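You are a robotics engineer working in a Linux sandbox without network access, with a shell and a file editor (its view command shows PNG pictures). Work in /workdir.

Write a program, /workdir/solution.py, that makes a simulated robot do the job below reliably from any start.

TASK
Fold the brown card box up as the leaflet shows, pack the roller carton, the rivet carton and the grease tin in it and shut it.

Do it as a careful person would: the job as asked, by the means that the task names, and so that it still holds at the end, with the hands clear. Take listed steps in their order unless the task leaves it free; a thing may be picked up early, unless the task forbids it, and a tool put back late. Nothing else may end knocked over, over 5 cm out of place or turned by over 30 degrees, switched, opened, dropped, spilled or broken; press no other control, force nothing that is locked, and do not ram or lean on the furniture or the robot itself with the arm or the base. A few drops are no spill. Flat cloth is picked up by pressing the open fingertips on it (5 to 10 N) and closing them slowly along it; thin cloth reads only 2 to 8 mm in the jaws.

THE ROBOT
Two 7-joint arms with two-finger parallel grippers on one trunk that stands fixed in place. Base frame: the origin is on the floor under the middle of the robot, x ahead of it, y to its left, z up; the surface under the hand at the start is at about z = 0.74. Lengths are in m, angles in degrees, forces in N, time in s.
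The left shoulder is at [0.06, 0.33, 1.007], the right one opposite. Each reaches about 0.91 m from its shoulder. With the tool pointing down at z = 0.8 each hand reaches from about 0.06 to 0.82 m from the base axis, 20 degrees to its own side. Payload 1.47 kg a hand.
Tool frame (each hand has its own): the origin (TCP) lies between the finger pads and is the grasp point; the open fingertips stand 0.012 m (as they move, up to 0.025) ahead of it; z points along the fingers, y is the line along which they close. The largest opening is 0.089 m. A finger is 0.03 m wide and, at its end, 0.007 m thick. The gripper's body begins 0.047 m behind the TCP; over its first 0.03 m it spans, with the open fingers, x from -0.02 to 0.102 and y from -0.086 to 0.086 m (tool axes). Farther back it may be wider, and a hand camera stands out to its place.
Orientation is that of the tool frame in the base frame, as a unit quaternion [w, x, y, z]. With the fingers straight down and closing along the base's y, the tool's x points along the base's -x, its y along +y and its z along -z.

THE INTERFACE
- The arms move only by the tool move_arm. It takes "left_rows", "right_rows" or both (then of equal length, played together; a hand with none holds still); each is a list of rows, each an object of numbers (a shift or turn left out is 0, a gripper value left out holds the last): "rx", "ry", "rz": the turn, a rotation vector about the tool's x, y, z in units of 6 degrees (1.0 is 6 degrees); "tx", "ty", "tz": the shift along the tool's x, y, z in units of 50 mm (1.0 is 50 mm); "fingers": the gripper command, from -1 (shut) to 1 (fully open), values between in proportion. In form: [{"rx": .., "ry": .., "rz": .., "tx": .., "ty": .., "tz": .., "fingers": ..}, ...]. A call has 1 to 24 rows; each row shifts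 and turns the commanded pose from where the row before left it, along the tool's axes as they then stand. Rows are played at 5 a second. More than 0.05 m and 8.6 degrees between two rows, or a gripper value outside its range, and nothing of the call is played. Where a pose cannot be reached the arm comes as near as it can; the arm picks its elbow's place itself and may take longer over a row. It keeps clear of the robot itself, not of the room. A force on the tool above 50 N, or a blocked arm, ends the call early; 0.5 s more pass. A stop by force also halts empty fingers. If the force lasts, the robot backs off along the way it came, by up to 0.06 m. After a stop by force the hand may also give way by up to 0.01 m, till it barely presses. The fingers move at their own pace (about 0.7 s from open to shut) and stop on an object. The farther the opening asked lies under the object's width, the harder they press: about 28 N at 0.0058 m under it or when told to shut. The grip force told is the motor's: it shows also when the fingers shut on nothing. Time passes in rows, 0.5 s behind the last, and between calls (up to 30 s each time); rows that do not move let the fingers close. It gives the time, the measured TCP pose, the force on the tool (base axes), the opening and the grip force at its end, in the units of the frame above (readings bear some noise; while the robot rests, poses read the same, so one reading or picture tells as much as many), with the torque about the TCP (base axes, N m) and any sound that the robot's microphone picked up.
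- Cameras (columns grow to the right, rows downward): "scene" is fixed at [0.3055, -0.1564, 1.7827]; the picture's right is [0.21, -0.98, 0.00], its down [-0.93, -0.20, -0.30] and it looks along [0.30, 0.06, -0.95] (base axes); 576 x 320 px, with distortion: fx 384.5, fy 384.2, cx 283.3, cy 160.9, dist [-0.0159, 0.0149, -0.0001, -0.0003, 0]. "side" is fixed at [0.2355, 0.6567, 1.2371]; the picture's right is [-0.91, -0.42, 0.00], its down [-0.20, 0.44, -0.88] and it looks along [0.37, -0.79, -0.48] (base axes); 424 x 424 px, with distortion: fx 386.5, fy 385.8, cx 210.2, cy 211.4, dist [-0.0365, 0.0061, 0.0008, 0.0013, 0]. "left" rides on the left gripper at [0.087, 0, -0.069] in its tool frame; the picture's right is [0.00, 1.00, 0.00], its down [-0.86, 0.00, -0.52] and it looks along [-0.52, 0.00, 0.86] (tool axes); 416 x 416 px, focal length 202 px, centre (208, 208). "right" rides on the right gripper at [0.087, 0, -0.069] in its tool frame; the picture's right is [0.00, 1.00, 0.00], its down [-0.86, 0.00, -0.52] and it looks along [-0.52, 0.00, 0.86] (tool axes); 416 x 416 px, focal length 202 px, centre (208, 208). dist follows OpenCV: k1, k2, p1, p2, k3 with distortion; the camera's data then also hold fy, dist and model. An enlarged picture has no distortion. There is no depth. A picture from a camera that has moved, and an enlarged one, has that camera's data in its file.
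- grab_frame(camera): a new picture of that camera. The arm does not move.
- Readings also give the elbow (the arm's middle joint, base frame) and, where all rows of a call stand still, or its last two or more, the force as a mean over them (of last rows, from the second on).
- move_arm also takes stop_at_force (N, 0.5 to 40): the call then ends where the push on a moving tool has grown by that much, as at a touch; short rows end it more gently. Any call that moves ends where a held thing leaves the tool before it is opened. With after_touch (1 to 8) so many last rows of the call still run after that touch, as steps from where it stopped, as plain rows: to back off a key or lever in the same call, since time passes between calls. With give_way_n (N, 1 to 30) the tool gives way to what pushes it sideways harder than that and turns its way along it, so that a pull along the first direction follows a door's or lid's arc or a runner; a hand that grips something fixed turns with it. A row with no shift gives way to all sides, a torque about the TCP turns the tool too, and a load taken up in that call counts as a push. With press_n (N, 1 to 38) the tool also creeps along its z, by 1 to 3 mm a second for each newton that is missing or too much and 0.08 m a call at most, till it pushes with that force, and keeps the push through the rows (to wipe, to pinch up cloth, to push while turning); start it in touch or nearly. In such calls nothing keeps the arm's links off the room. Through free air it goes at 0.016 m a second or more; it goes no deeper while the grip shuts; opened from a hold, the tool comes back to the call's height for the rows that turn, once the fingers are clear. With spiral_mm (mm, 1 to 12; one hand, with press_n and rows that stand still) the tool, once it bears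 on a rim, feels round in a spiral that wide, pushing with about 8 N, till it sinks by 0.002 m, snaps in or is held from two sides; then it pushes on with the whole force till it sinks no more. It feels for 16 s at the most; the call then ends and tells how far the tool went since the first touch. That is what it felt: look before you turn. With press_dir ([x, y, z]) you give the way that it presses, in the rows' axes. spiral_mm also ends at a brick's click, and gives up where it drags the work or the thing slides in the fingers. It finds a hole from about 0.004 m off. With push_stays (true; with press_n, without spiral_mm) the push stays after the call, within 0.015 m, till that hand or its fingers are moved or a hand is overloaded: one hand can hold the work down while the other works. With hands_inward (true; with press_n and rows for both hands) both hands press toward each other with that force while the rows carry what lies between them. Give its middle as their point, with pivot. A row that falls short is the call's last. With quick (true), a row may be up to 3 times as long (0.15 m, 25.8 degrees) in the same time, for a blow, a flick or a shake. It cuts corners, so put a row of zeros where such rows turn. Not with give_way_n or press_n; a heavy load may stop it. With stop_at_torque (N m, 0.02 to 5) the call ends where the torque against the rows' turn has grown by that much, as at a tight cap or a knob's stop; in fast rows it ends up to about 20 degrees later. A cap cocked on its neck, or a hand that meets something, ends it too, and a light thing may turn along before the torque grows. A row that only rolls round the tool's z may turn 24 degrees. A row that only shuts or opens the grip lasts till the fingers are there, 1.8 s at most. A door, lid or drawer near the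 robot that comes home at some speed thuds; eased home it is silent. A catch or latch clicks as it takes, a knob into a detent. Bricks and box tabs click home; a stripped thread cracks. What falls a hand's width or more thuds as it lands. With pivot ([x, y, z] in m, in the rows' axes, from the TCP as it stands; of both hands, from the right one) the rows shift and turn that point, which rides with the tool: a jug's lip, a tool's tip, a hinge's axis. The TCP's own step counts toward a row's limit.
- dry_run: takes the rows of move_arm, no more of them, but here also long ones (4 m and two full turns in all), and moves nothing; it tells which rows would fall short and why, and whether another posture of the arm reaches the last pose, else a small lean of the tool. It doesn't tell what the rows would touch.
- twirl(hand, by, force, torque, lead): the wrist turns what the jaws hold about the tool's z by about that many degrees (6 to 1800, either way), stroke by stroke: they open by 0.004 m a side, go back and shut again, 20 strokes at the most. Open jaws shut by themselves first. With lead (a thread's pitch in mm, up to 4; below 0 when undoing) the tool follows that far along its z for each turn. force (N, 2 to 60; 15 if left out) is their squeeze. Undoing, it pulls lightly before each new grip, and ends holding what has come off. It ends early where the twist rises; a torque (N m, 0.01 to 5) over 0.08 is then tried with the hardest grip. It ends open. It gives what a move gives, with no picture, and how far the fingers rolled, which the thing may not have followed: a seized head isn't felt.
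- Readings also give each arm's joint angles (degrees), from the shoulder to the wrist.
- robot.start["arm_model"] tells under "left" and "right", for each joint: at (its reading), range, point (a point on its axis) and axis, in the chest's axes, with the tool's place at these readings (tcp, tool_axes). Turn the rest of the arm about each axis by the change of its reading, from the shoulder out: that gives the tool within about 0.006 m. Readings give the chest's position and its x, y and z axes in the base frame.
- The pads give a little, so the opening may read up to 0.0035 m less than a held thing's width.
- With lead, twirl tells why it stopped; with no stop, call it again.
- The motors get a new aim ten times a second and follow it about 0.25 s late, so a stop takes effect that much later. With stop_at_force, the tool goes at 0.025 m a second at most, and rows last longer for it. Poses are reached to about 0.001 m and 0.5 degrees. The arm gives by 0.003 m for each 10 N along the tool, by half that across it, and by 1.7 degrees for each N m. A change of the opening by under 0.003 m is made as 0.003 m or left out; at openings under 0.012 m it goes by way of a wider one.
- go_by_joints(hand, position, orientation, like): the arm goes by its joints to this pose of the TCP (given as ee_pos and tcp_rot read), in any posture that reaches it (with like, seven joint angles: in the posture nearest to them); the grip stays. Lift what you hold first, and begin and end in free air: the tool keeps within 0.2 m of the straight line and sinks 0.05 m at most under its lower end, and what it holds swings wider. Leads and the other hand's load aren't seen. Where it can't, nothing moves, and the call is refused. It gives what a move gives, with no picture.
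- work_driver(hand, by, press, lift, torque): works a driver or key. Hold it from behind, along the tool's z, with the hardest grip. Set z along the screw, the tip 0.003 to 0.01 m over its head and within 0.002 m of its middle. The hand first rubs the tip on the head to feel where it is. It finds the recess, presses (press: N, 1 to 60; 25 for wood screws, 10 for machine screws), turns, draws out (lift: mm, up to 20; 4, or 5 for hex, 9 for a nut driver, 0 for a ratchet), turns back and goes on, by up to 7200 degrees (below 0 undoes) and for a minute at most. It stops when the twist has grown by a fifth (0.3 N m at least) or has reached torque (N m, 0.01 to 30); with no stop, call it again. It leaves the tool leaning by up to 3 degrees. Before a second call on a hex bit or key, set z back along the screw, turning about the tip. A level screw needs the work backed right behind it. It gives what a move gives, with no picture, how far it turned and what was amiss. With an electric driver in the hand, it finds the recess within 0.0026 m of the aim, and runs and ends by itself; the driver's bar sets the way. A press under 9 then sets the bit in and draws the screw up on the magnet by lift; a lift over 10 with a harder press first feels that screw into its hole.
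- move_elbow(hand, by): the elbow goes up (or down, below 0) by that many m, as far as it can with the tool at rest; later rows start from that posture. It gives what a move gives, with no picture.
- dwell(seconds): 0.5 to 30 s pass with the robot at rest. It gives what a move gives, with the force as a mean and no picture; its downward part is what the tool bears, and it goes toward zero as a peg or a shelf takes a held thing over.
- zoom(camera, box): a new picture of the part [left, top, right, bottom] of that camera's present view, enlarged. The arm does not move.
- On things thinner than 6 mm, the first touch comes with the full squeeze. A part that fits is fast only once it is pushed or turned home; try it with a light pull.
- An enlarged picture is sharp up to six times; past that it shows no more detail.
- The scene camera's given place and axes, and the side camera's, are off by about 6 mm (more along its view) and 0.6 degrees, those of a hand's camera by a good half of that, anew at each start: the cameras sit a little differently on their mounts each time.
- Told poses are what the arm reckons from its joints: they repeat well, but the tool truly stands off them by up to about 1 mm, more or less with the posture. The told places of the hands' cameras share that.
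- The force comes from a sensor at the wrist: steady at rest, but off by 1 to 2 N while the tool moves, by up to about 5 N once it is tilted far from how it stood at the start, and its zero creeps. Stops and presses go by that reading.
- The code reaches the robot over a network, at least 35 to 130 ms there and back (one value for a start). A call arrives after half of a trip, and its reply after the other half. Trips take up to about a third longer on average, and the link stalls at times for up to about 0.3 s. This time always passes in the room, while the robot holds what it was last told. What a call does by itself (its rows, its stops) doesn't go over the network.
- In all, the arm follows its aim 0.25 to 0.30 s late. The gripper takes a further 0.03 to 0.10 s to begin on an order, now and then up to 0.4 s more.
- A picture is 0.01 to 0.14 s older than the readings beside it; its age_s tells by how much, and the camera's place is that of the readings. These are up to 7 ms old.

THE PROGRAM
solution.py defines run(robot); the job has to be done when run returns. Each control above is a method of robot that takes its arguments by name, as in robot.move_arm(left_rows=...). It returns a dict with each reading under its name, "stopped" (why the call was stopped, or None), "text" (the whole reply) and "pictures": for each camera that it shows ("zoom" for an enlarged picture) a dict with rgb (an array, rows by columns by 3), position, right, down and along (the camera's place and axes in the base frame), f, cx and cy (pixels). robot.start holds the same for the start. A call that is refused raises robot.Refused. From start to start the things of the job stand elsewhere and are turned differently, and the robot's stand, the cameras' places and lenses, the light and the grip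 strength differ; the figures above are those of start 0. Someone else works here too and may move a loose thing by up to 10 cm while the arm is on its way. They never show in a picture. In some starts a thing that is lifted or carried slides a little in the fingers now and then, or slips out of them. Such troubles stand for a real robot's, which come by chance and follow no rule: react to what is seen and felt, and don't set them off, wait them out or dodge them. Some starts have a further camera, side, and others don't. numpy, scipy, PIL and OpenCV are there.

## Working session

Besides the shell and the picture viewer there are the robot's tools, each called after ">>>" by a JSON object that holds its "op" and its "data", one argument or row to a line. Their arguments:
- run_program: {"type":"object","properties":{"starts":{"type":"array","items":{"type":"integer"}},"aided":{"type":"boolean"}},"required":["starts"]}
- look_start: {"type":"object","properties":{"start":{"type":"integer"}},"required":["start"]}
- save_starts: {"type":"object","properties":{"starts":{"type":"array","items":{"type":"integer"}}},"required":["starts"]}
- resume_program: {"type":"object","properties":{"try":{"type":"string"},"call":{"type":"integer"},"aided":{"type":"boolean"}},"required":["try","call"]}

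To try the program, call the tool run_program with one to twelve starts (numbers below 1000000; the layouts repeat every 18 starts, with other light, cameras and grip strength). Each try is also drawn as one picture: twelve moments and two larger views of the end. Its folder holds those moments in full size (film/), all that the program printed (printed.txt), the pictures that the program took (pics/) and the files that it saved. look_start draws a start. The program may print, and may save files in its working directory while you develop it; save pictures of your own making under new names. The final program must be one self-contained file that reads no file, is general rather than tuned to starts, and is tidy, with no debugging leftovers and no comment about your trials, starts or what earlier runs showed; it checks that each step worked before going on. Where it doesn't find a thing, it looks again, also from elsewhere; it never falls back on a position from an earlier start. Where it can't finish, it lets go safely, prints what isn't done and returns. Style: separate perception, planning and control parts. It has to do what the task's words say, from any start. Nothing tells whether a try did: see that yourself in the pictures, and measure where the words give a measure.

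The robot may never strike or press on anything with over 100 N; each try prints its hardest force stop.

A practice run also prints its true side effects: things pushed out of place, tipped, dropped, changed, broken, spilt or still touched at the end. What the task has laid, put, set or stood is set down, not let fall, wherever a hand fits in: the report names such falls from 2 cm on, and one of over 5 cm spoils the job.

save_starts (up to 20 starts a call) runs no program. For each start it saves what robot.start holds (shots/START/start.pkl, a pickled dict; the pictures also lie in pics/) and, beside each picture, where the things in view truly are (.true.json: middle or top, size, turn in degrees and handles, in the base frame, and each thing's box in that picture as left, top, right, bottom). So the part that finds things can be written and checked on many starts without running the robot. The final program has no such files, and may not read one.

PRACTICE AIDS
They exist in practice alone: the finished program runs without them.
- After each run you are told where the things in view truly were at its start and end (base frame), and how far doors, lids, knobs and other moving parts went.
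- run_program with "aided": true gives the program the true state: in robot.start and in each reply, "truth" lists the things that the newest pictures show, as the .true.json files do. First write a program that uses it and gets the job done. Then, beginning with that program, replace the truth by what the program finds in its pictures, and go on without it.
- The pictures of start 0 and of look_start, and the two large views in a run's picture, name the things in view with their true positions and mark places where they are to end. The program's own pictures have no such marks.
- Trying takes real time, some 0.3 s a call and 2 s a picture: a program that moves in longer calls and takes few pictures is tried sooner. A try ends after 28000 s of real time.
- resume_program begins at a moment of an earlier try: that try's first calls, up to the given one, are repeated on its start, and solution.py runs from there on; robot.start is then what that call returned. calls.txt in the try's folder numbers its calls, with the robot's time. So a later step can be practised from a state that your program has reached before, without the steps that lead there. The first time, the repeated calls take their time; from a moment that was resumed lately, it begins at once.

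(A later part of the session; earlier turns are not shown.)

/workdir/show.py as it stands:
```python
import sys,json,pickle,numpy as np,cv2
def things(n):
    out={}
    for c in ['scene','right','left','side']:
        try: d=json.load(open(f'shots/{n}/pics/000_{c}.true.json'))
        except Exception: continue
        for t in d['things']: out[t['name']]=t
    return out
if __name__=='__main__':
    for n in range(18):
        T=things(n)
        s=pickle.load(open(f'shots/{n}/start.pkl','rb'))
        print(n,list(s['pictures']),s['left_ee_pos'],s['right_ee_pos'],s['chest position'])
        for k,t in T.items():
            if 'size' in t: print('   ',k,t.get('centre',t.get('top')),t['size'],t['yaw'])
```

View /workdir/v/a.png

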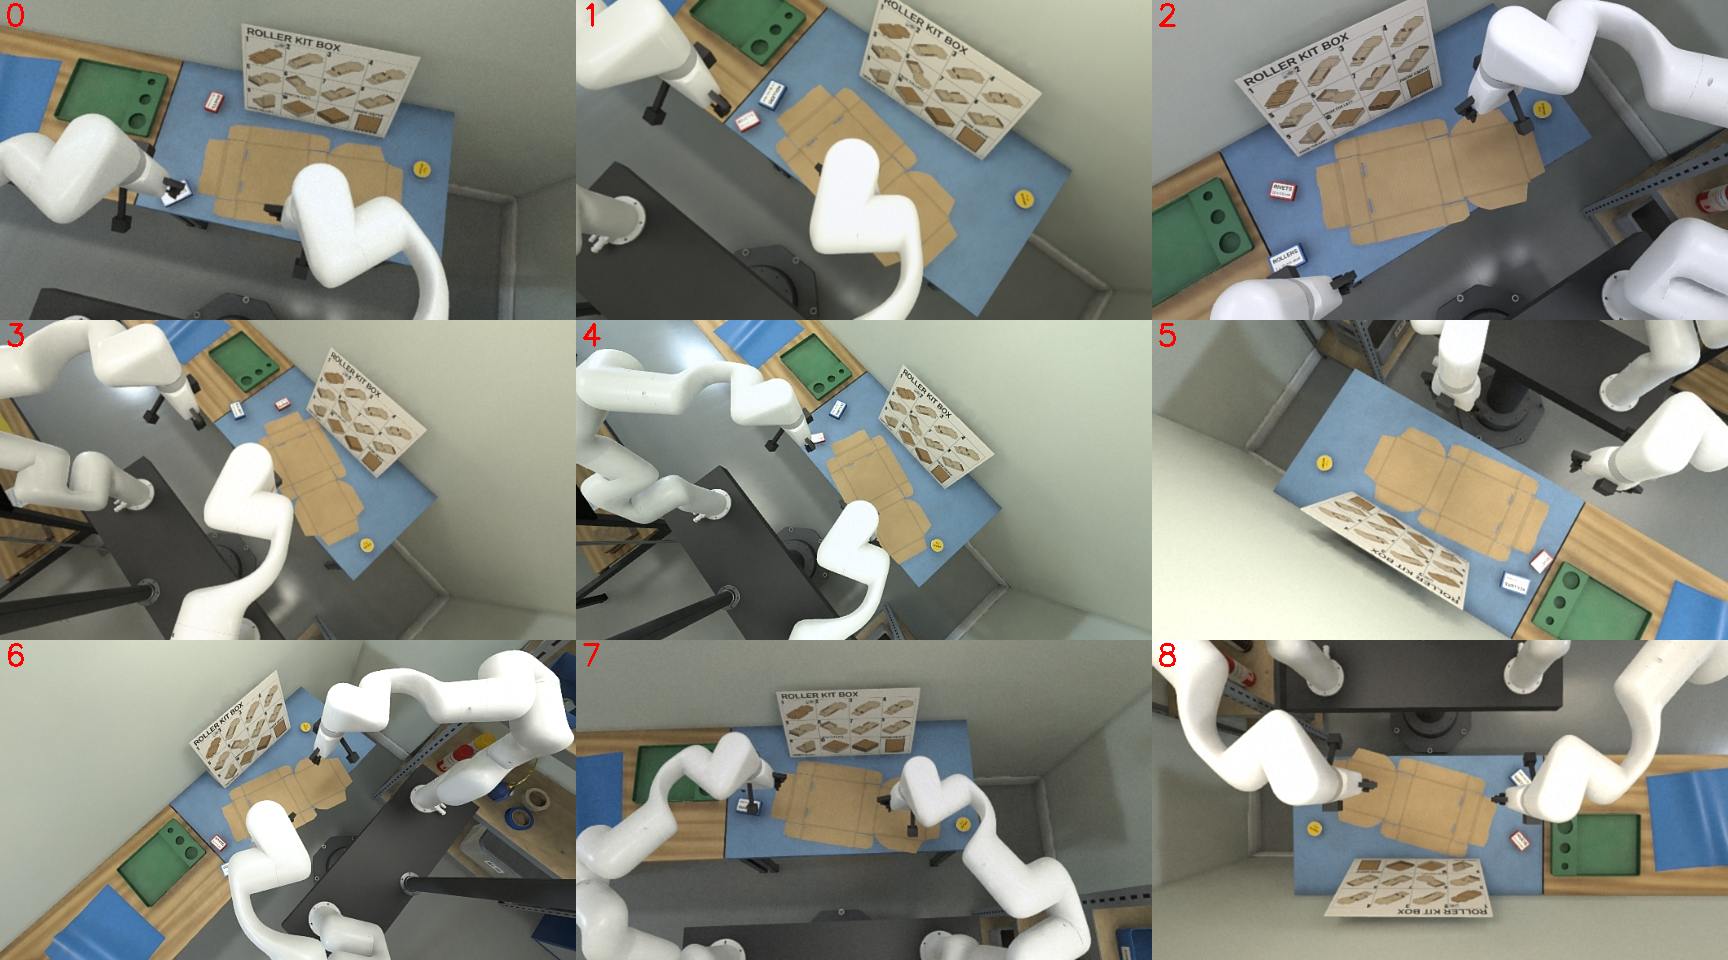

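View /workdir/v/b.png

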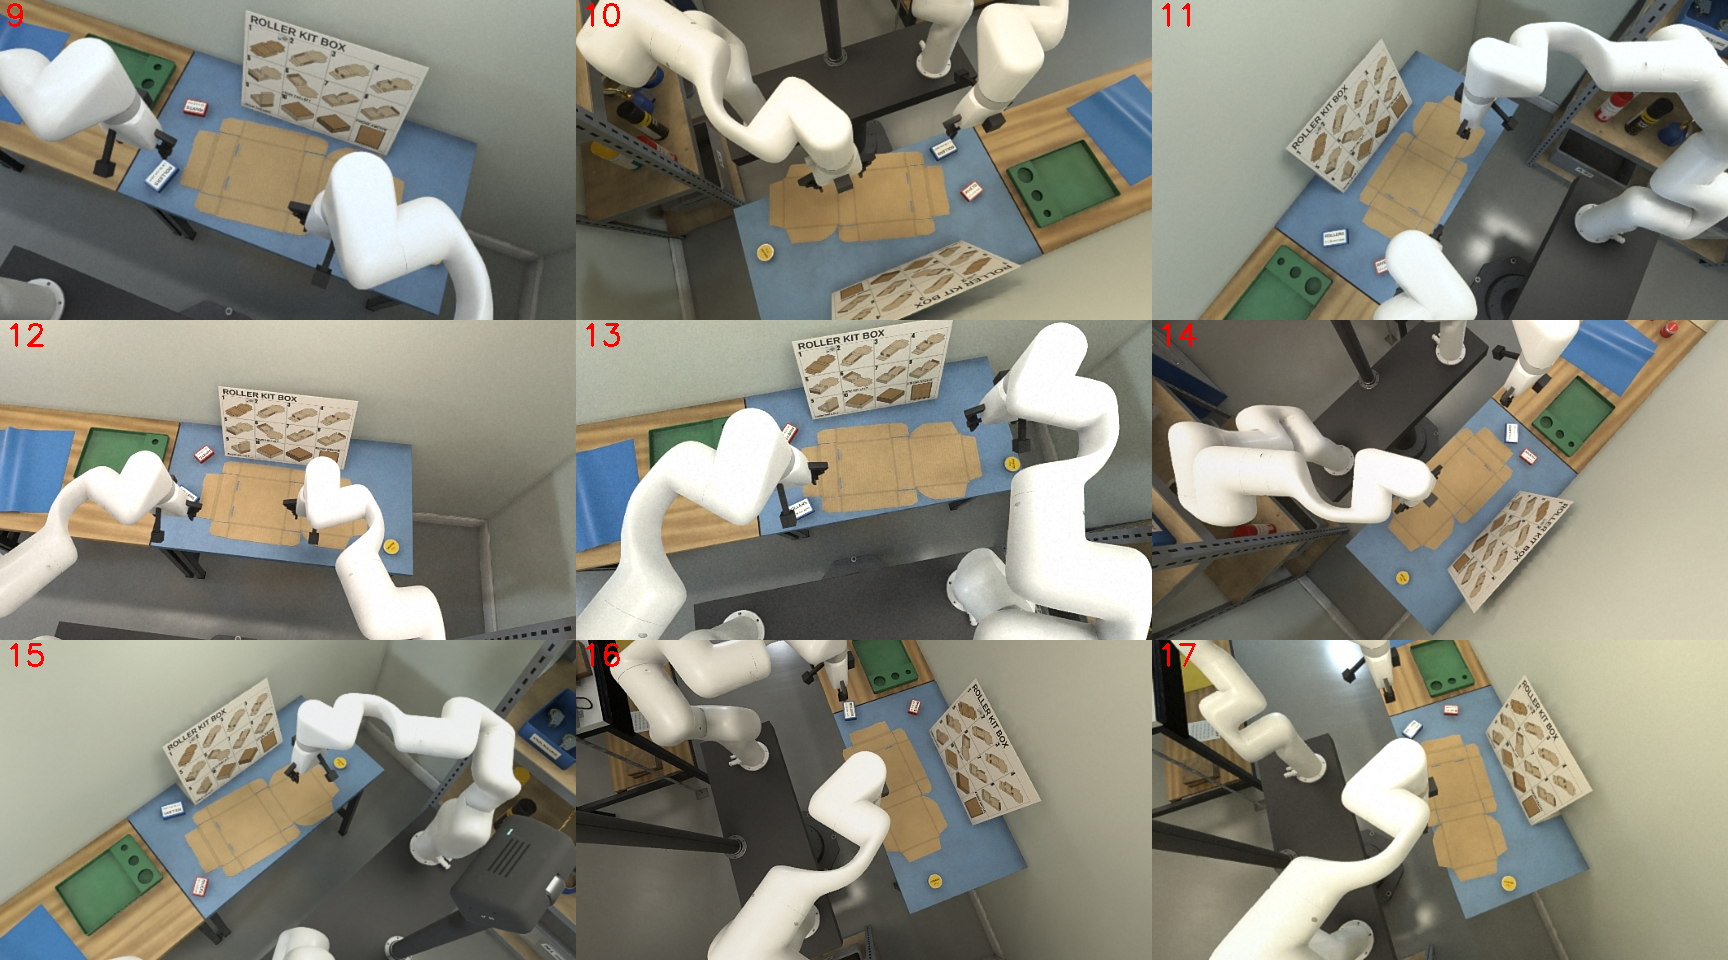

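```bash
cd /workdir; cat > solution.py <<'E'
import numpy as np, cv2, pickle
from scipy.spatial.transform import Rotation as Rot
def pose(r,h):
    q=r[h+'_tcp_rot']; return np.array(r[h+'_ee_pos']), Rot.from_quat([q[1],q[2],q[3],q[0]])
def goto(robot,r,h,p,R,f=None):
    p0,R0=pose(r,h)
    rv=(R0.inv()*R).as_rotvec()
    n=int(max(np.ceil(np.linalg.norm(p-p0)/0.04),np.ceil(np.degrees(np.linalg.norm(rv))/8),1))
    rows=[];Rc=R0
    for i in range(n):
        t=Rc.inv().apply((p-p0)/n)/0.05; w=np.degrees(rv/n)/6
        row=dict(tx=t[0],ty=t[1],tz=t[2],rx=w[0],ry=w[1],rz=w[2])
        if f is not None: row['fingers']=f
        rows.append({k:float(v) for k,v in row.items()}); Rc=Rc*Rot.from_rotvec(rv/n)
    return robot.move_arm(**{h+'_rows':rows})
DOWN=Rot.from_matrix(np.diag([-1.,1,-1]))
def run(robot):
    r=robot.start
    r=goto(robot,r,'left',np.array([0.4,0.45,1.05]),DOWN)
    print(r['text']); print(r.keys(), r['pictures'].keys())
    r=goto(robot,r,'right',np.array([0.4,-0.5,1.05]),DOWN)
    g=robot.grab_frame(camera='scene'); print(g['text'],g.keys())
    for b in ([235,15,330,140],[325,25,425,150],[235,15,425,145],[190,115,310,235],[290,115,410,235]):
        g=robot.zoom(camera='scene',box=b); print(g['text'], g['pictures']['zoom']['rgb'].shape)
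    r=goto(robot,r,'right',np.array([0.55,-0.08,1.0]),Rot.from_euler('y',-30,degrees=True)*DOWN)
    for b in ([100,100,316,316],[100,100,208,208],[208,100,316,208],[100,208,208,316],[208,208,316,316]):
        g=robot.zoom(camera='right',box=b); print(g['text'], g['pictures']['zoom']['rgb'].shape)
    r=goto(robot,r,'right',np.array([0.58,-0.1,1.0]),Rot.from_euler('y',31,degrees=True)*DOWN)
    for b in ([20,100,236,316],[180,100,396,316]):
        g=robot.zoom(camera='right',box=b); print(g['text'], g['pictures']['zoom']['rgb'].shape)
E
```

```text
(no output)
```

>>> {"op": "run_program", "data": {
  "starts": [0],
  "aided": true
}}

```text
start 0: the program ran to its end; ended at 12 s after 17 calls; force stops 0; side effects: none; picture: runs/002_start0/film.png
truly, at the start (base frame, m): brown card box middle [0.591, -0.059, 0.741], turned -176.0 degrees; roller carton middle [0.48, 0.193, 0.75], turned 129.0 degrees; brown card box inside top [0.591, -0.061, 0.743], turned -176.0 degrees; rivet carton middle [0.772, 0.164, 0.748], turned 171.0 degrees; grease tin middle [0.692, -0.465, 0.748], turned -8.0 degrees; brown card box right back ear middle [0.487, -0.185, 0.741], turned to 0.0 degrees (shut 90.0, open 0.0); brown card box right front ear middle [0.469, 0.05, 0.741], turned to -0.0 degrees (shut 90.0, open 0.0); brown card box inner wall middle [0.577, 0.118, 0.741], turned to -0.0 degrees (shut 90.0, open 0.0); brown card box right side middle [0.478, -0.068, 0.741], turned to 0.0 degrees (shut 90.0, open 0.0); brown card box wall top middle [0.58, 0.089, 0.741], turned to -0.0 degrees (shut 90.0, open 0.0); brown card box front wall middle [0.582, 0.059, 0.741], turned to -0.0 degrees (shut 90.0, open 0.0); brown card box right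 lid wing middle [0.506, -0.301, 0.741], turned to 0.0 degrees (shut 90.0, open 0.0); brown card box back wall middle [0.599, -0.177, 0.741], turned to -0.0 degrees (shut 90.0, open 0.0); brown card box lid middle [0.608, -0.29, 0.741], turned to 0.0 degrees (shut 90.0, open 0.0); brown card box left front ear middle [0.695, 0.066, 0.741], turned to -0.0 degrees (shut 90.0, open 0.0); brown card box left back ear middle [0.712, -0.168, 0.741], turned to 0.0 degrees (shut 90.0, open 0.0)
truly, at the end (base frame, m): brown card box middle [0.591, -0.059, 0.741], turned -176.0 degrees; roller carton middle [0.48, 0.193, 0.75], turned 129.0 degrees; brown card box inside top [0.591, -0.061, 0.743], turned -176.0 degrees; rivet carton middle [0.772, 0.164, 0.748], turned 171.0 degrees; grease tin middle [0.692, -0.465, 0.748], turned -8.0 degrees; brown card box back wall middle [0.599, -0.177, 0.741], turned to -0.0 degrees (shut 90.0, open 0.0); brown card box right side middle [0.478, -0.068, 0.741], turned to 0.0 degrees (shut 90.0, open 0.0); brown card box right back ear middle [0.487, -0.185, 0.741], turned to 0.0 degrees (shut 90.0, open 0.0); brown card box left side middle [0.703, -0.051, 0.741], turned to 0.0 degrees (shut 90.0, open 0.0); leaflet middle [0.832, -0.14, 0.887], turned -90.0 degrees; brown card box left back ear middle [0.712, -0.168, 0.741], turned to 0.0 degrees (shut 90.0, open 0.0); brown card box front wall middle [0.582, 0.059, 0.741], turned to -0.0 degrees (shut 90.0, open 0.0); brown card box right front ear middle [0.469, 0.05, 0.741], turned to -0.0 degrees (shut 90.0, open 0.0); brown card box wall top middle [0.58, 0.089, 0.741], turned to -0.0 degrees (shut 90.0, open 0.0); brown card box lid middle [0.608, -0.29, 0.741], turned to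 0.0 degrees (shut 90.0, open 0.0); brown card box left front ear middle [0.695, 0.066, 0.741], turned to -0.0 degrees (shut 90.0, open 0.0)
truly, parts that move: brown card box right back ear turns from 90 (shut) to 0 (open) degrees: 0 at the start, 0 to 0 on the way, 0 at the end; brown card box right front ear turns from 90 (shut) to 0 (open) degrees: -0 at the start, -0 to -0 on the way, -0 at the end; brown card box inner wall turns from 90 (shut) to 0 (open) degrees: -0 at the start, -0 to -0 on the way, -0 at the end; brown card box right side turns from 90 (shut) to 0 (open) degrees: 0 at the start, 0 to 0 on the way, 0 at the end; brown card box wall top turns from 90 (shut) to 0 (open) degrees: -0 at the start, -0 to -0 on the way, -0 at the end; brown card box front wall turns from 90 (shut) to 0 (open) degrees: -0 at the start, -0 to -0 on the way, -0 at the end; brown card box right lid wing turns from 90 (shut) to 0 (open) degrees: 0 at the start, 0 to 0 on the way, 0 at the end; brown card box back wall turns from 90 (shut) to 0 (open) degrees: -0 at the start, -0 to -0 on the way, -0 at the end
time_s: 2.2
left_ee_pos: [0.4002, 0.4504, 1.0494]
left_tcp_rot: [0.0, -0.001, 1.0, -0.002]
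left_contact_force: [0.4, 0.6, 0.3]
left_ft_torque: [-0.09, 0.06, 0.01]
left_grip_width: 0.0887
left_gripper_force: 0.0
left_joint angles: [40.7, -36.5, -45.3, 124.6, -25.0, 83.6, -175.3]
left_elbow: [-0.0252, 0.4529, 1.264]
right_ee_pos: [0.4284, -0.174, 1.038]
right_tcp_rot: [0.001, -0.001, 1.0, 0.001]
right_contact_force: [0.1, -0.1, -0.2]
right_ft_torque: [0.01, 0.0, 0.01]
right_grip_width: 0.0887
right_gripper_force: 0.1
right_joint angles: [82.2, -25.6, -49.1, 120.5, -19.6, 77.6, -139.8]
right_elbow: [0.0861, -0.43, 1.2861]
left joints allow a turn about the tool's z of: [50.0, -360.0]
chest position: [-0.0002, -0.0, 1.0069]
chest axes: [[1.0, 0.0, 0.0], [0.0, 1.0, 0.0], [0.0, 0.0, 1.0]]
dict_keys(['stopped', 'text', 'time_s', 'left_ee_pos', 'left_tcp_rot', 'left_contact_force', 'left_ft_torque', 'left_grip_width', 'left_gripper_force', 'left_joint angles', 'left_elbow', 'right_ee_pos', 'right_tcp_rot', 'right_contact_force', 'right_ft_torque', 'right_grip_width', 'right_gripper_force', 'right_joint angles', 'right_elbow', "left joints allow a turn about the tool's z of", 'chest position', 'chest axes', 'truth', 'pictures']) dict_keys([])
taken dict_keys(['stopped', 'text', 'taken', 'truth', 'pictures'])
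2.55 times; it has an f, cx and cy of its own (320, 576, 3)
2.55 times; it has an f, cx and cy of its own (320, 576, 3)
2.45 times; it has an f, cx and cy of its own (320, 576, 3)
2.66 times; it has an f, cx and cy of its own (320, 576, 3)
2.66 times; it has an f, cx and cy of its own (320, 576, 3)
1.93 times; it has an f, cx and cy of its own (416, 416, 3)
3.85 times; it has an f, cx and cy of its own (416, 416, 3)
3.85 times; it has an f, cx and cy of its own (416, 416, 3)
3.85 times; it has an f, cx and cy of its own (416, 416, 3)
3.85 times; it has an f, cx and cy of its own (416, 416, 3)
1.93 times; it has an f, cx and cy of its own (416, 416, 3)
1.93 times; it has an f, cx and cy of its own (416, 416, 3)
```

```bash
cd /workdir; ls -R runs/002_start0; cat runs/002_start0/calls.txt; cat > mont.py <<'E'
import sys,cv2,numpy as np
def mont(files,out,cols,scale=1.0,label=True):
    ims=[cv2.imread(f) for f in files]
    ims=[cv2.resize(i,None,fx=scale,fy=scale,interpolation=cv2.INTER_CUBIC if scale>1 else cv2.INTER_AREA) for i in ims]
    h=max(i.shape[0] for i in ims);w=max(i.shape[1] for i in ims)
    rows=(len(ims)+cols-1)//cols
    M=np.zeros((h*rows,w*cols,3),np.uint8)
    for k,i in enumerate(ims):
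        if label: cv2.putText(i,files[k].split('/')[-1][:-4],(3,14),0,0.5,(0,0,255),1)
        M[k//cols*h:k//cols*h+i.shape[0],k%cols*w:k%cols*w+i.shape[1]]=i
    cv2.imwrite(out,M)
if __name__=='__main__':
    mont(sys.argv[4:],sys.argv[1],int(sys.argv[2]),float(sys.argv[3]))
E
```

```text
runs/002_start0:
calls.txt
film
film.png
pics
printed.txt
solution.py

runs/002_start0/film:
00_0s.png
01_0s.png
02_5s.png
03_5s.png
04_5s.png
05_5s.png
06_11s.png
07_11s.png
08_11s.png
09_11s.png
10_12s.png
11_12s.png

runs/002_start0/pics:
000_left.json
000_left.png
000_right.json
000_right.png
000_scene.json
000_scene.png
000_side.json
000_side.png
003_scene.json
003_scene.png
004_zoom.json
004_zoom.png
005_zoom.json
005_zoom.png
006_zoom.json
006_zoom.png
007_zoom.json
007_zoom.png
008_zoom.json
008_zoom.png
010_zoom.json
010_zoom.png
011_zoom.json
011_zoom.png
012_zoom.json
012_zoom.png
013_zoom.json
013_zoom.png
014_zoom.json
014_zoom.png
017_zoom.json
017_zoom.png
018_zoom.json
018_zoom.png
1 2.2 s move_arm
2 4.7 s move_arm
3 4.8 s grab_frame
4 4.9 s zoom
5 5.0 s zoom
6 5.1 s zoom
7 5.2 s zoom
8 5.3 s zoom
9 8.4 s move_arm
10 8.5 s zoom
11 8.6 s zoom
12 8.7 s zoom
13 8.8 s zoom
14 8.9 s zoom
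15 11.5 s move_arm
16 11.6 s zoom
17 11.7 s zoom
```

```bash
cd /workdir; P=runs/002_start0/pics; python3 mont.py v/a.png 2 1.6 $P/011_zoom.png $P/012_zoom.png $P/013_zoom.png $P/014_zoom.png;  python3 mont.py v/b.png 2 1.5 $P/010_zoom.png $P/017_zoom.png $P/018_zoom.png $P/006_zoom.png
```

```text
(no output)
```

View /workdir/v/a.png

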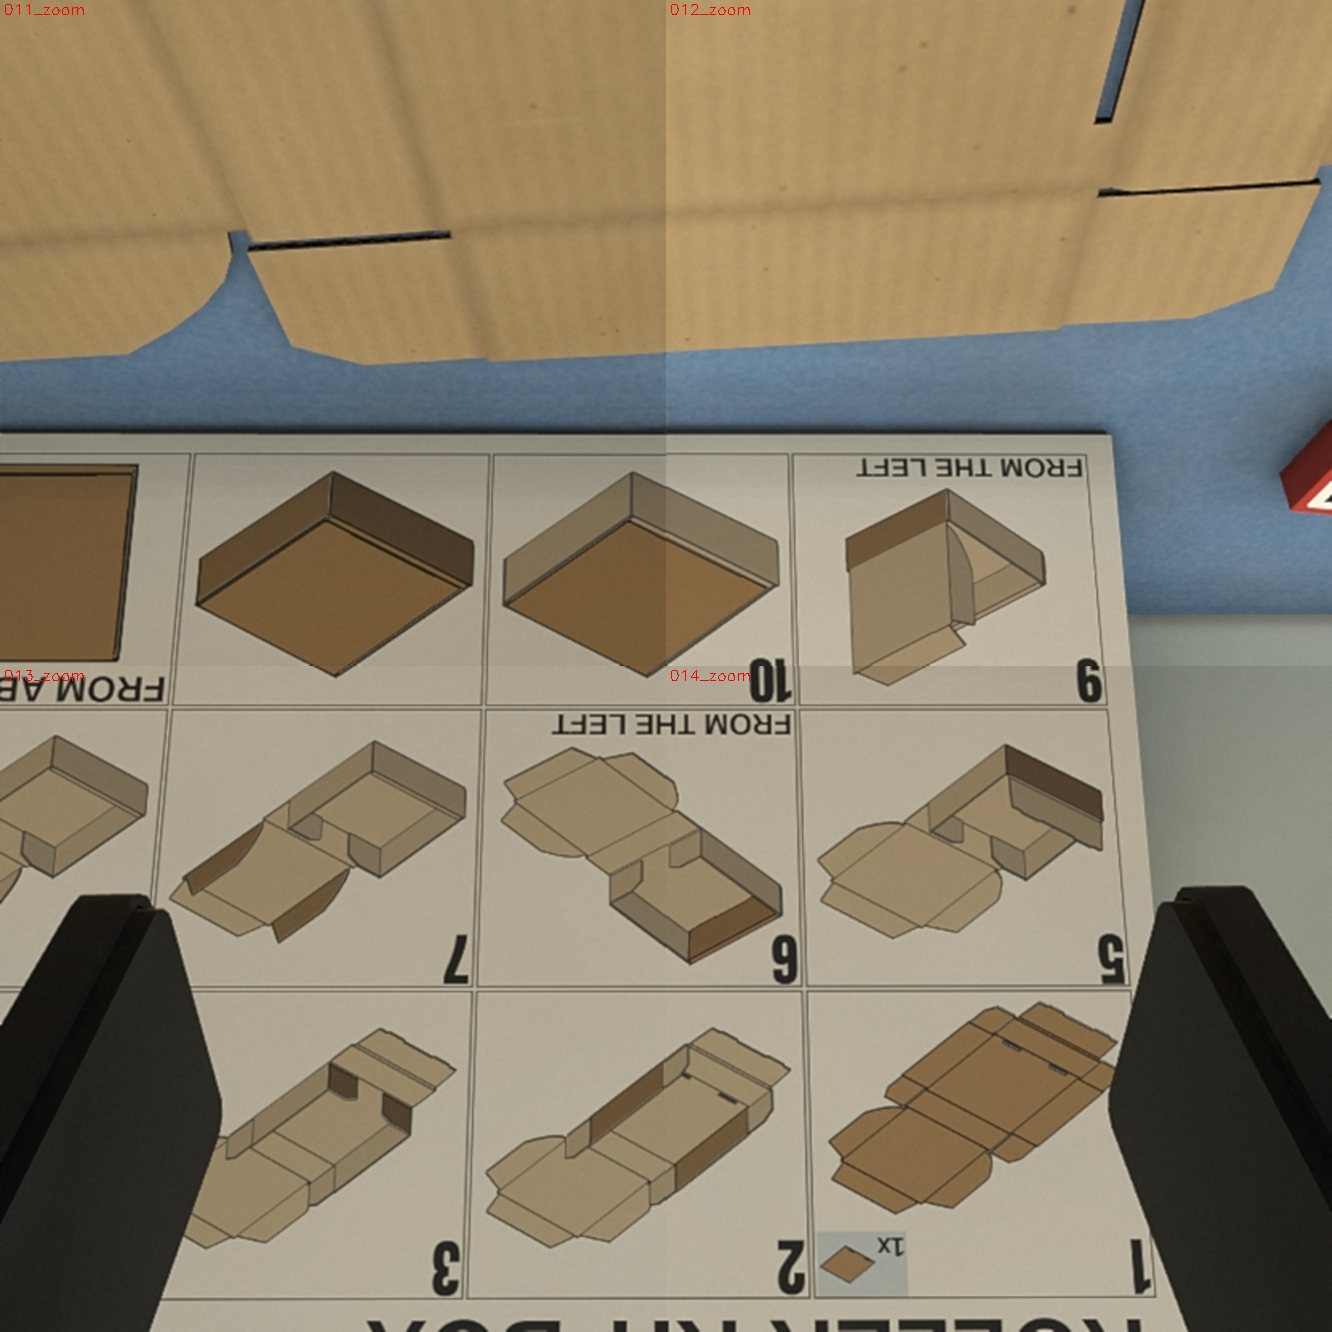

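View /workdir/v/b.png

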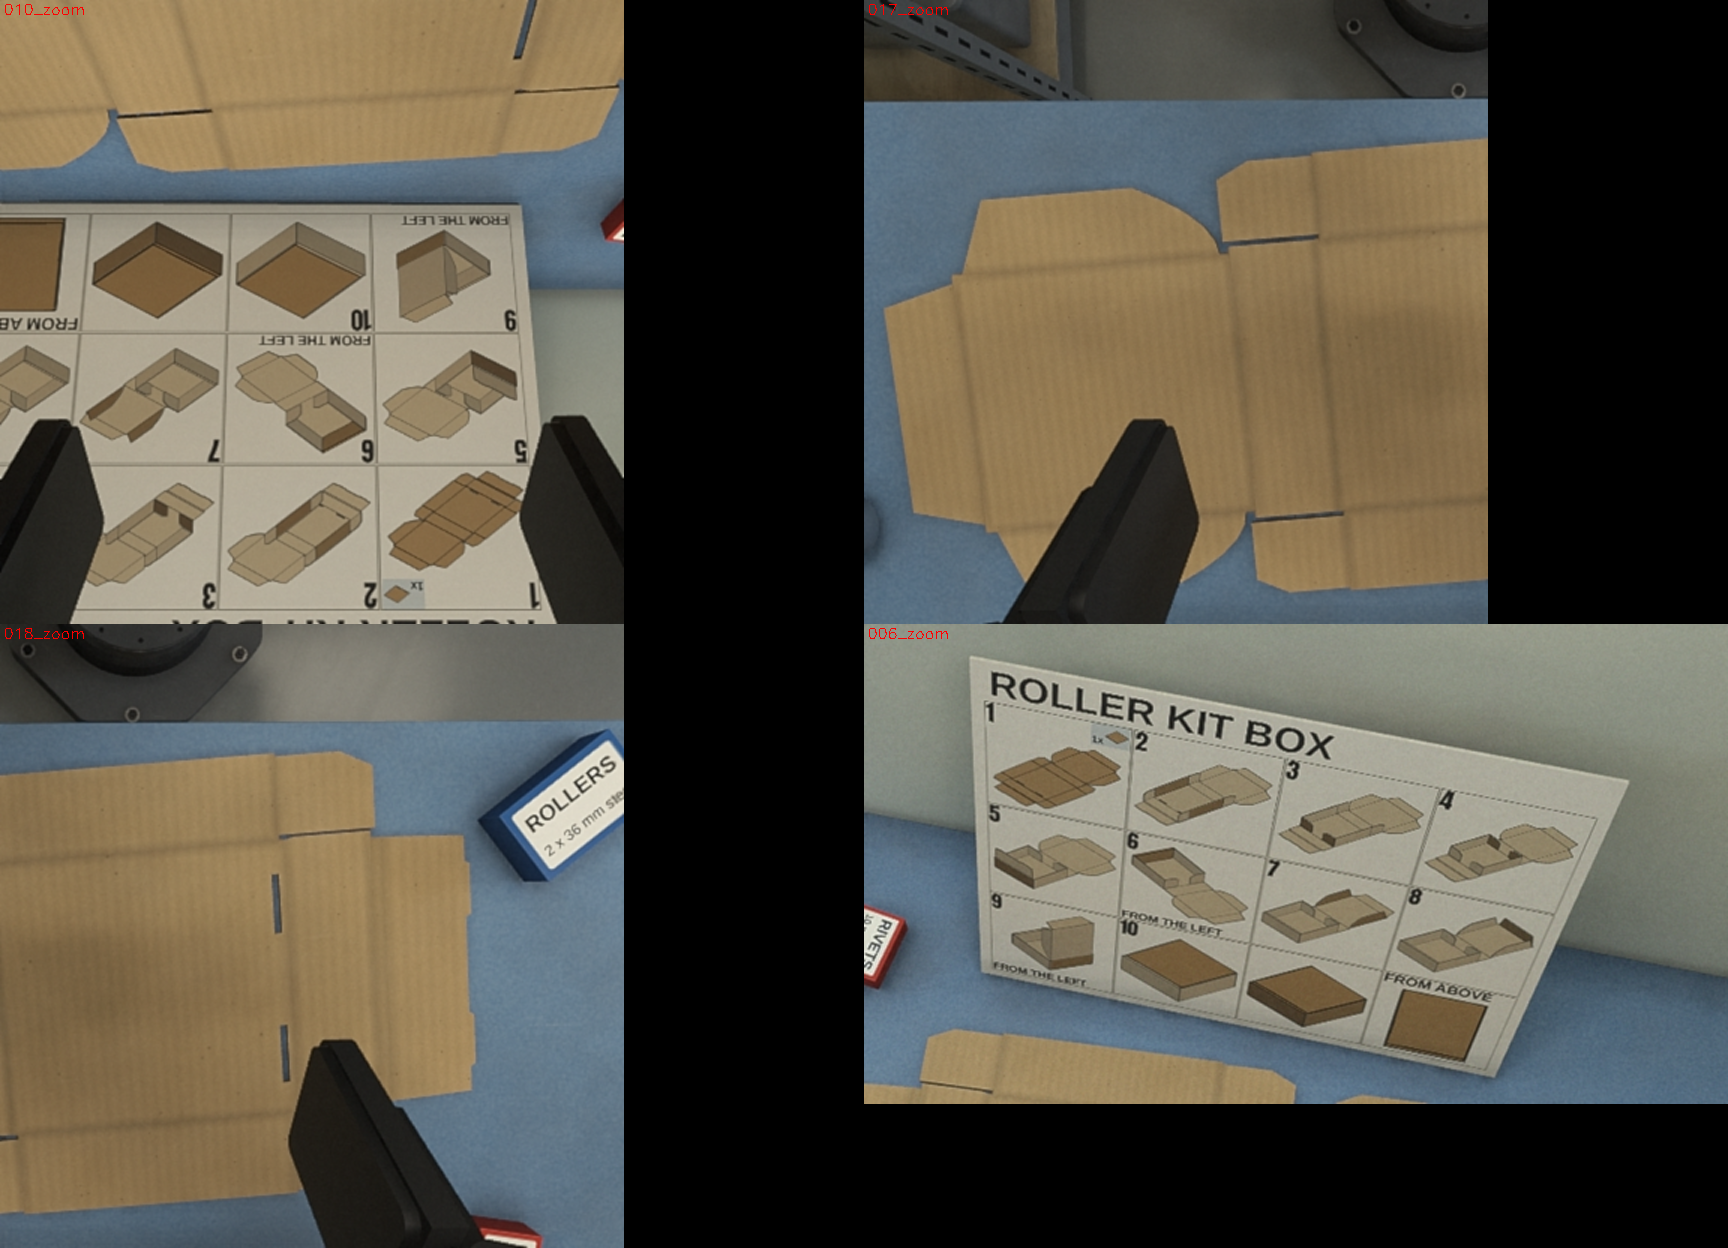

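```bash
cd /workdir
cat > lib.py <<'E'
import numpy as np, cv2, pickle
from scipy.spatial.transform import Rotation as Rot
np.set_printoptions(precision=4,suppress=True,linewidth=200)
DOWN=Rot.from_matrix(np.diag([-1.,1,-1]))
def rz(d): return Rot.from_euler('z',d,degrees=True)
def ry(d): return Rot.from_euler('y',d,degrees=True)
def rx(d): return Rot.from_euler('x',d,degrees=True)
def V(*a): return np.array(a,float)
def tip_ahead(w):
    y=0.035465-(0.0889-w)/2
    return 0.059098+np.sqrt(0.055**2-y*y)+0.061-0.150
def gcmd(w): return float(np.clip(w/0.0889*2-1,-1,1))
class Rig:
    def __init__(s,robot):
        s.robot=robot; s.r=robot.start; s.cmd={}; s.w={}
        for h in('left','right'): s.sync(h); s.w[h]=s.r[h+'_grip_width']
        s.truth={}; s.note(robot.start)
    def note(s,r):
        t=r.get('truth')
        if t is None: return
        if isinstance(t,dict): t=t.get('things',[])
        s.seen=[x['name'].replace('brown card box ','') for x in t]
        for x in t: s.truth[x['name'].replace('brown card box ','')]=x
    def meas(s,h):
        q=s.r[h+'_tcp_rot']; return np.array(s.r[h+'_ee_pos']), Rot.from_quat([q[1],q[2],q[3],q[0]])
    def sync(s,h): s.cmd[h]=s.meas(h)
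    def force(s,h): return np.array(s.r[h+'_contact_force'])
    def rows(s,h,poses):
        p0,R0=s.cmd[h]; out=[]
        for p,R,w in poses:
            t=R0.inv().apply(p-p0)/0.05; a=np.degrees((R0.inv()*R).as_rotvec())/6
            row=dict(tx=t[0],ty=t[1],tz=t[2],rx=a[0],ry=a[1],rz=a[2])
            if w is not None: row['fingers']=gcmd(w)
            out.append({k:float(v) for k,v in row.items()}); p0,R0=p,R
        return out
    def dense(s,paths,step,turn):
        n=max(len(p) for p in paths.values())
        cur={h:s.cmd[h] for h in paths}; out={h:[] for h in paths}
        for i in range(n):
            tg={h:p[min(i,len(p)-1)] for h,p in paths.items()}
            k=1
            for h in paths:
                k=max(k,int(np.ceil(np.linalg.norm(tg[h][0]-cur[h][0])/step-1e-6)),int(np.ceil(np.degrees((cur[h][1].inv()*tg[h][1]).magnitude())/turn-1e-6)))
            for h in paths:
                p0,R0=cur[h]; p,R,w=tg[h]; rv=(R0.inv()*R).as_rotvec()
                out[h]+=[(p0+(p-p0)*j/k,R0*Rot.from_rotvec(rv*j/k),w) for j in range(1,k+1)]
                cur[h]=(p,R)
        return out
    def move(s,step=0.04,turn=8,left=None,right=None,**opt):
        paths={h:p for h,p in(('left',left),('right',right)) if p}
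        D=s.dense(paths,step,turn); n=len(next(iter(D.values())))
        for i in range(0,n,24):
            s.r=s.robot.move_arm(**{h+'_rows':s.rows(h,D[h][i:i+24]) for h in D},**opt)
            s.note(s.r)
            for h in D:
                p,R,w=D[h][i:i+24][-1]; s.cmd[h]=(p,R)
                if w is not None: s.w[h]=w
            extra=[l for l in s.r['text'].split('\n') if not l.startswith(('time_s','left_','right_','chest')) and 'joints allow' not in l]
            if extra: print('   >>',s.r['time_s'],' | '.join(extra)[:400])
            if s.r['stopped'] or 'press_n' in opt:
                for h in D: s.sync(h)
            if s.r['stopped']: return s.r['stopped']
        return None
    def look(s,cam='side',box=None):
        g=s.robot.grab_frame(camera=cam) if box is None else s.robot.zoom(camera=cam,box=[float(b) for b in box])
        s.note(g); return next(iter(g['pictures'].values()))
    def peek(s,cam,pt,half):
        c=s.cams[cam]; d=np.array(pt)-c['position']; z=d@c['along']
        u=c['cx']+c['f']*(d@c['right'])/z; v=c['cy']+c['f']*(d@c['down'])/z; k=c['f']*half/z
        H,W=c['rgb'].shape[:2]
        return s.look(cam,[max(0,u-k*W/H),max(0,v-k),min(W,u+k*W/H),min(H,v+k)])
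    def angles(s,tag=''):
        b=s.truth['brown card box']
        print(tag,'t=%.1f'%s.r['time_s'],'box',b['centre'],b['yaw'],b['tilt'],{''.join(w[0] for w in k.split()) if ' ' in k else k:s.truth[k]['now'] for k in s.seen if 'now' in s.truth[k] and abs(s.truth[k]['now'])>0.5})
class Frame:
    def __init__(s,o,yaw): s.o=np.array(o,float); s.R=rz(yaw); s.yaw=yaw
    def pt(s,x,y,z): return s.o+s.R.apply([x,y,z])
    def tip(s,x,y,z,R=DOWN,w=0.0,off=(0,0)):
        Rw=s.R*R
        return (s.pt(x,y,z)-Rw.apply([off[0],off[1],tip_ahead(w)]),Rw,w)
    def where(s,g,h,off=(0,0)):
        p,R=g.meas(h); return s.R.inv().apply(p+R.apply([off[0],off[1],tip_ahead(g.r[h+'_grip_width'])])-s.o)
def boxframe(g):
    b=g.truth['brown card box']; return Frame([b['centre'][0],b['centre'][1],0.74],(b['yaw']+360)%360-180)
E
cat > exp.py <<'E'
def run(robot):
    g=Rig(robot); g.cams=robot.start['pictures']; B=boxframe(g)
    def st(tag,h='right',off=(0,0)): print(tag,B.where(g,h,off),'F',B.R.inv().apply(g.force(h)).round(1))
    RL=rx(-25)*DOWN
    RR=rx(15)*DOWN
    g.move(left=[B.tip(0.03,0.06,0.08,RL),B.tip(0.03,0.06,0.015,RL)],right=[B.tip(-0.16,-0.04,0.1),B.tip(-0.16,-0.04,0.015)])
    st('L','left'); st('R')
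    g.move(left=[B.tip(0.03,0.06,-0.005,RL)],stop_at_force=3,step=0.002); st('Ltouch','left')
    p,R=g.cmd['left']
    g.move(left=[(p,R,0)]*5,press_n=15,push_stays=True,press_dir=[float(a) for a in R.inv().apply([0,0,-1])]); st('Lpress','left')
    g.move(right=[B.tip(-0.16,-0.04,-0.005)],stop_at_force=2,step=0.002); st('Rtouch'); st('L','left')
    z=B.where(g,'right')[2]
    g.move(right=[B.tip(-0.16,-0.04,z-0.002)]); st('R-2mm')
    g.move(right=[B.tip(-0.16,-0.04,z-0.002)]); st('R again')
    g.move(right=[B.tip(-0.16,-0.04,z+0.001)]); st('R+1')
    g.peek('side',B.pt(-0.14,-0.04,0.03),0.1)
    g.move(right=[B.tip(-0.13,-0.04,z+0.001,off=(-0.015,0))],stop_at_force=3,step=0.002); st('edge',off=(-0.015,0))
    x=B.where(g,'right',(-0.015,0))[0]
    r=-0.0873-x-0.0007
    for a in (5,15,30,45,60,75,90):
        t=np.radians(a)
        g.move(right=[B.tip(-0.0873-r*np.cos(t),-0.04,z+0.001+r*np.sin(t)*(1 if a<40 else 0.8),off=(-0.015,0))],step=0.003); st('arc%d'%a,off=(-0.015,0))
        g.angles()
        g.peek('side',B.pt(-0.11,-0.04,0.03),0.1); g.angles()
    g.move(right=[B.tip(-0.16,-0.04,0.045,off=(-0.015,0))],step=0.01)
    for i in range(3):
        g.peek('side',B.pt(-0.11,-0.04,0.03),0.1); g.angles('rel')
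        g.r=robot.dwell(seconds=8)
E
cat lib.py exp.py > solution.py
```

```text
(no output)
```

>>> {"op": "run_program", "data": {
  "starts": [0],
  "aided": true
}}

```text
start 0: the program ran to its end; ended at 55 s after 30 calls; force stops 0; side effects: kitbox is still touched; picture: runs/003_start0/film.png
truly, at the start (base frame, m): brown card box middle [0.591, -0.059, 0.741], turned -176.0 degrees; roller carton middle [0.48, 0.193, 0.75], turned 129.0 degrees; brown card box inside top [0.591, -0.061, 0.743], turned -176.0 degrees; rivet carton middle [0.772, 0.164, 0.748], turned 171.0 degrees; grease tin middle [0.692, -0.465, 0.748], turned -8.0 degrees; brown card box right back ear middle [0.487, -0.185, 0.741], turned to 0.0 degrees (shut 90.0, open 0.0); brown card box right front ear middle [0.469, 0.05, 0.741], turned to -0.0 degrees (shut 90.0, open 0.0); brown card box inner wall middle [0.577, 0.118, 0.741], turned to -0.0 degrees (shut 90.0, open 0.0); brown card box right side middle [0.478, -0.068, 0.741], turned to 0.0 degrees (shut 90.0, open 0.0); brown card box wall top middle [0.58, 0.089, 0.741], turned to -0.0 degrees (shut 90.0, open 0.0); brown card box front wall middle [0.582, 0.059, 0.741], turned to -0.0 degrees (shut 90.0, open 0.0); brown card box right lid wing middle [0.506, -0.301, 0.741], turned to 0.0 degrees (shut 90.0, open 0.0); brown card box back wall middle [0.599, -0.177, 0.741], turned to -0.0 degrees (shut 90.0, open 0.0); brown card box lid middle [0.608, -0.29, 0.741], turned to 0.0 degrees (shut 90.0, open 0.0); brown card box left front ear middle [0.695, 0.066, 0.741], turned to -0.0 degrees (shut 90.0, open 0.0); brown card box left back ear middle [0.712, -0.168, 0.741], turned to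 0.0 degrees (shut 90.0, open 0.0)
truly, at the end (base frame, m): brown card box middle [0.594, -0.061, 0.741], turned -176.0 degrees; roller carton middle [0.48, 0.193, 0.75], turned 129.0 degrees; brown card box inside top [0.594, -0.062, 0.743], turned -176.0 degrees; rivet carton middle [0.772, 0.164, 0.748], turned 171.0 degrees; grease tin middle [0.692, -0.465, 0.748], turned -8.0 degrees; brown card box front wall middle [0.585, 0.057, 0.741], turned to 0.0 degrees (shut 90.0, open 0.0); brown card box wall top middle [0.582, 0.087, 0.742], turned to -0.0 degrees (shut 90.0, open 0.0); brown card box left front ear middle [0.697, 0.065, 0.742], turned to 0.0 degrees (shut 90.0, open 0.0); brown card box right side middle [0.481, -0.069, 0.742], turned to 0.0 degrees (shut 90.0, open 0.0); brown card box left side middle [0.707, -0.052, 0.741], turned to 0.0 degrees (shut 90.0, open 0.0); brown card box inner wall middle [0.58, 0.116, 0.742], turned to -0.0 degrees (shut 90.0, open 0.0); brown card box right back ear middle [0.49, -0.187, 0.742], turned to 0.0 degrees (shut 90.0, open 0.0); brown card box right front ear middle [0.472, 0.048, 0.742], turned to 0.0 degrees (shut 90.0, open 0.0); brown card box back wall middle [0.603, -0.179, 0.741], turned to 0.0 degrees (shut 90.0, open 0.0); brown card box left back ear middle [0.716, -0.169, 0.742], turned to 0.0 degrees (shut 90.0, open 0.0); brown card box right lid wing middle [0.51, -0.303, 0.742], turned to 0.0 degrees (shut 90.0, open 0.0)
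truly, parts that move: brown card box right back ear turns from 90 (shut) to 0 (open) degrees: 0 at the start, 0 to 0 on the way, 0 at the end; brown card box right front ear turns from 90 (shut) to 0 (open) degrees: -0 at the start, -0 to -0 on the way, 0 at the end; brown card box inner wall turns from 90 (shut) to 0 (open) degrees: -0 at the start, -0 to -0 on the way, -0 at the end; brown card box right side turns from 90 (shut) to 0 (open) degrees: 0 at the start, 0 to 0 on the way, 0 at the end; brown card box wall top turns from 90 (shut) to 0 (open) degrees: -0 at the start, -0 to -0 on the way, -0 at the end; brown card box front wall turns from 90 (shut) to 0 (open) degrees: -0 at the start, -0 to -0 on the way, 0 at the end; brown card box right lid wing turns from 90 (shut) to 0 (open) degrees: 0 at the start, 0 to 0 on the way, 0 at the end; brown card box back wall turns from 90 (shut) to 0 (open) degrees: -0 at the start, -0 to -0 on the way, 0 at the end
L [0.0304 0.0598 0.0157] F [0.  0.2 0.2]
R [-0.1603 -0.04    0.015 ] F [-0.2 -0.1  0.2]
   >> 5.8 stopped in row 8 (left hand): the force on the tool changed by as much as was asked; the commanded pose now lies on the row's line, as far along as the tool got
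Ltouch [0.0311 0.0601 0.005 ] F [-0.1  0.5  0.1]
Lpress [0.0322 0.0591 0.0034] F [-3.7  3.1 14.8]
   >> 10.0 stopped in row 10 (right hand): the force on the tool changed by as much as was asked; the commanded pose now lies on the row's line, as far along as the tool got
Rtouch [-0.1608 -0.0401 -0.0005] F [ 0.1 -0.   0. ]
L [0.0324 0.0591 0.0034] F [-3.4  2.8 14.7]
R-2mm [-0.1603 -0.0398 -0.0005] F [-3.5 -1.2  5.4]
R again [-0.1603 -0.0397 -0.0004] F [-3.4 -1.1  5.5]
R+1 [-0.1597 -0.0406 -0.0003] F [-0.1  0.1  0. ]
   >> 15.3 stopped in row 6 (right hand): the force on the tool changed by as much as was asked; the commanded pose now lies on the row's line, as far along as the tool got
edge [-0.1381 -0.0405  0.0004] F [ 0.1 -0.   0.1]
arc5 [-0.1369 -0.0404  0.005 ] F [-0.4  0.3  0.4]
 t=16.3 box [0.594, -0.061, 0.741] -176.0 0 {}
 t=16.3 box [0.594, -0.061, 0.741] -176.0 0 {}
arc15 [-0.136  -0.04    0.0139] F [-0.3  0.1  0.2]
 t=17.7 box [0.594, -0.061, 0.741] -176.0 0 {}
 t=17.7 box [0.594, -0.061, 0.741] -176.0 0 {}
arc30 [-0.1301 -0.0402  0.0252] F [0.1 0.4 0. ]
 t=19.4 box [0.594, -0.061, 0.741] -176.0 0 {}
 t=19.4 box [0.594, -0.061, 0.741] -176.0 0 {}
arc45 [-0.1229 -0.0398  0.0285] F [-0.2  0.1  0.3]
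 t=20.8 box [0.594, -0.061, 0.741] -176.0 0 {}
 t=20.8 box [0.594, -0.061, 0.741] -176.0 0 {}
arc60 [-0.1121 -0.0403  0.0352] F [ 0.   0.3 -0.1]
 t=22.6 box [0.594, -0.061, 0.741] -176.0 0 {}
 t=22.6 box [0.594, -0.061, 0.741] -176.0 0 {}
arc75 [-0.1005 -0.0404  0.0396] F [-0.1  0.7  0.4]
 t=24.3 box [0.594, -0.061, 0.741] -176.0 0 {}
 t=24.3 box [0.594, -0.061, 0.741] -176.0 0 {}
arc90 [-0.0869 -0.0405  0.0407] F [-0.1  0.8 -0.2]
 t=26.1 box [0.594, -0.061, 0.741] -176.0 0 {}
 t=26.1 box [0.594, -0.061, 0.741] -176.0 0 {}
rel t=28.4 box [0.594, -0.061, 0.741] -176.0 0 {}
rel t=37.1 box [0.594, -0.061, 0.741] -176.0 0 {}
rel t=45.8 box [0.594, -0.061, 0.741] -176.0 0 {}
```

```bash
cd /workdir; P=runs/003_start0/pics; ls $P | head -30 | tr '\n' ' '; python3 mont.py v/a.png 3 1.3 $(ls $P/*zoom.png | sed -n '1p;2p;8p')
```

```text
000_left.json 000_left.png 000_right.json 000_right.png 000_scene.json 000_scene.png 000_side.json 000_side.png 010_zoom.json 010_zoom.png 014_zoom.json 014_zoom.png 016_zoom.json 016_zoom.png 018_zoom.json 018_zoom.png 020_zoom.json 020_zoom.png 023_zoom.json 023_zoom.png 025_zoom.json 025_zoom.png 027_zoom.json 027_zoom.png 030_zoom.json 030_zoom.png 033_zoom.json 033_zoom.png 036_zoom.json 036_zoom.png 
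```

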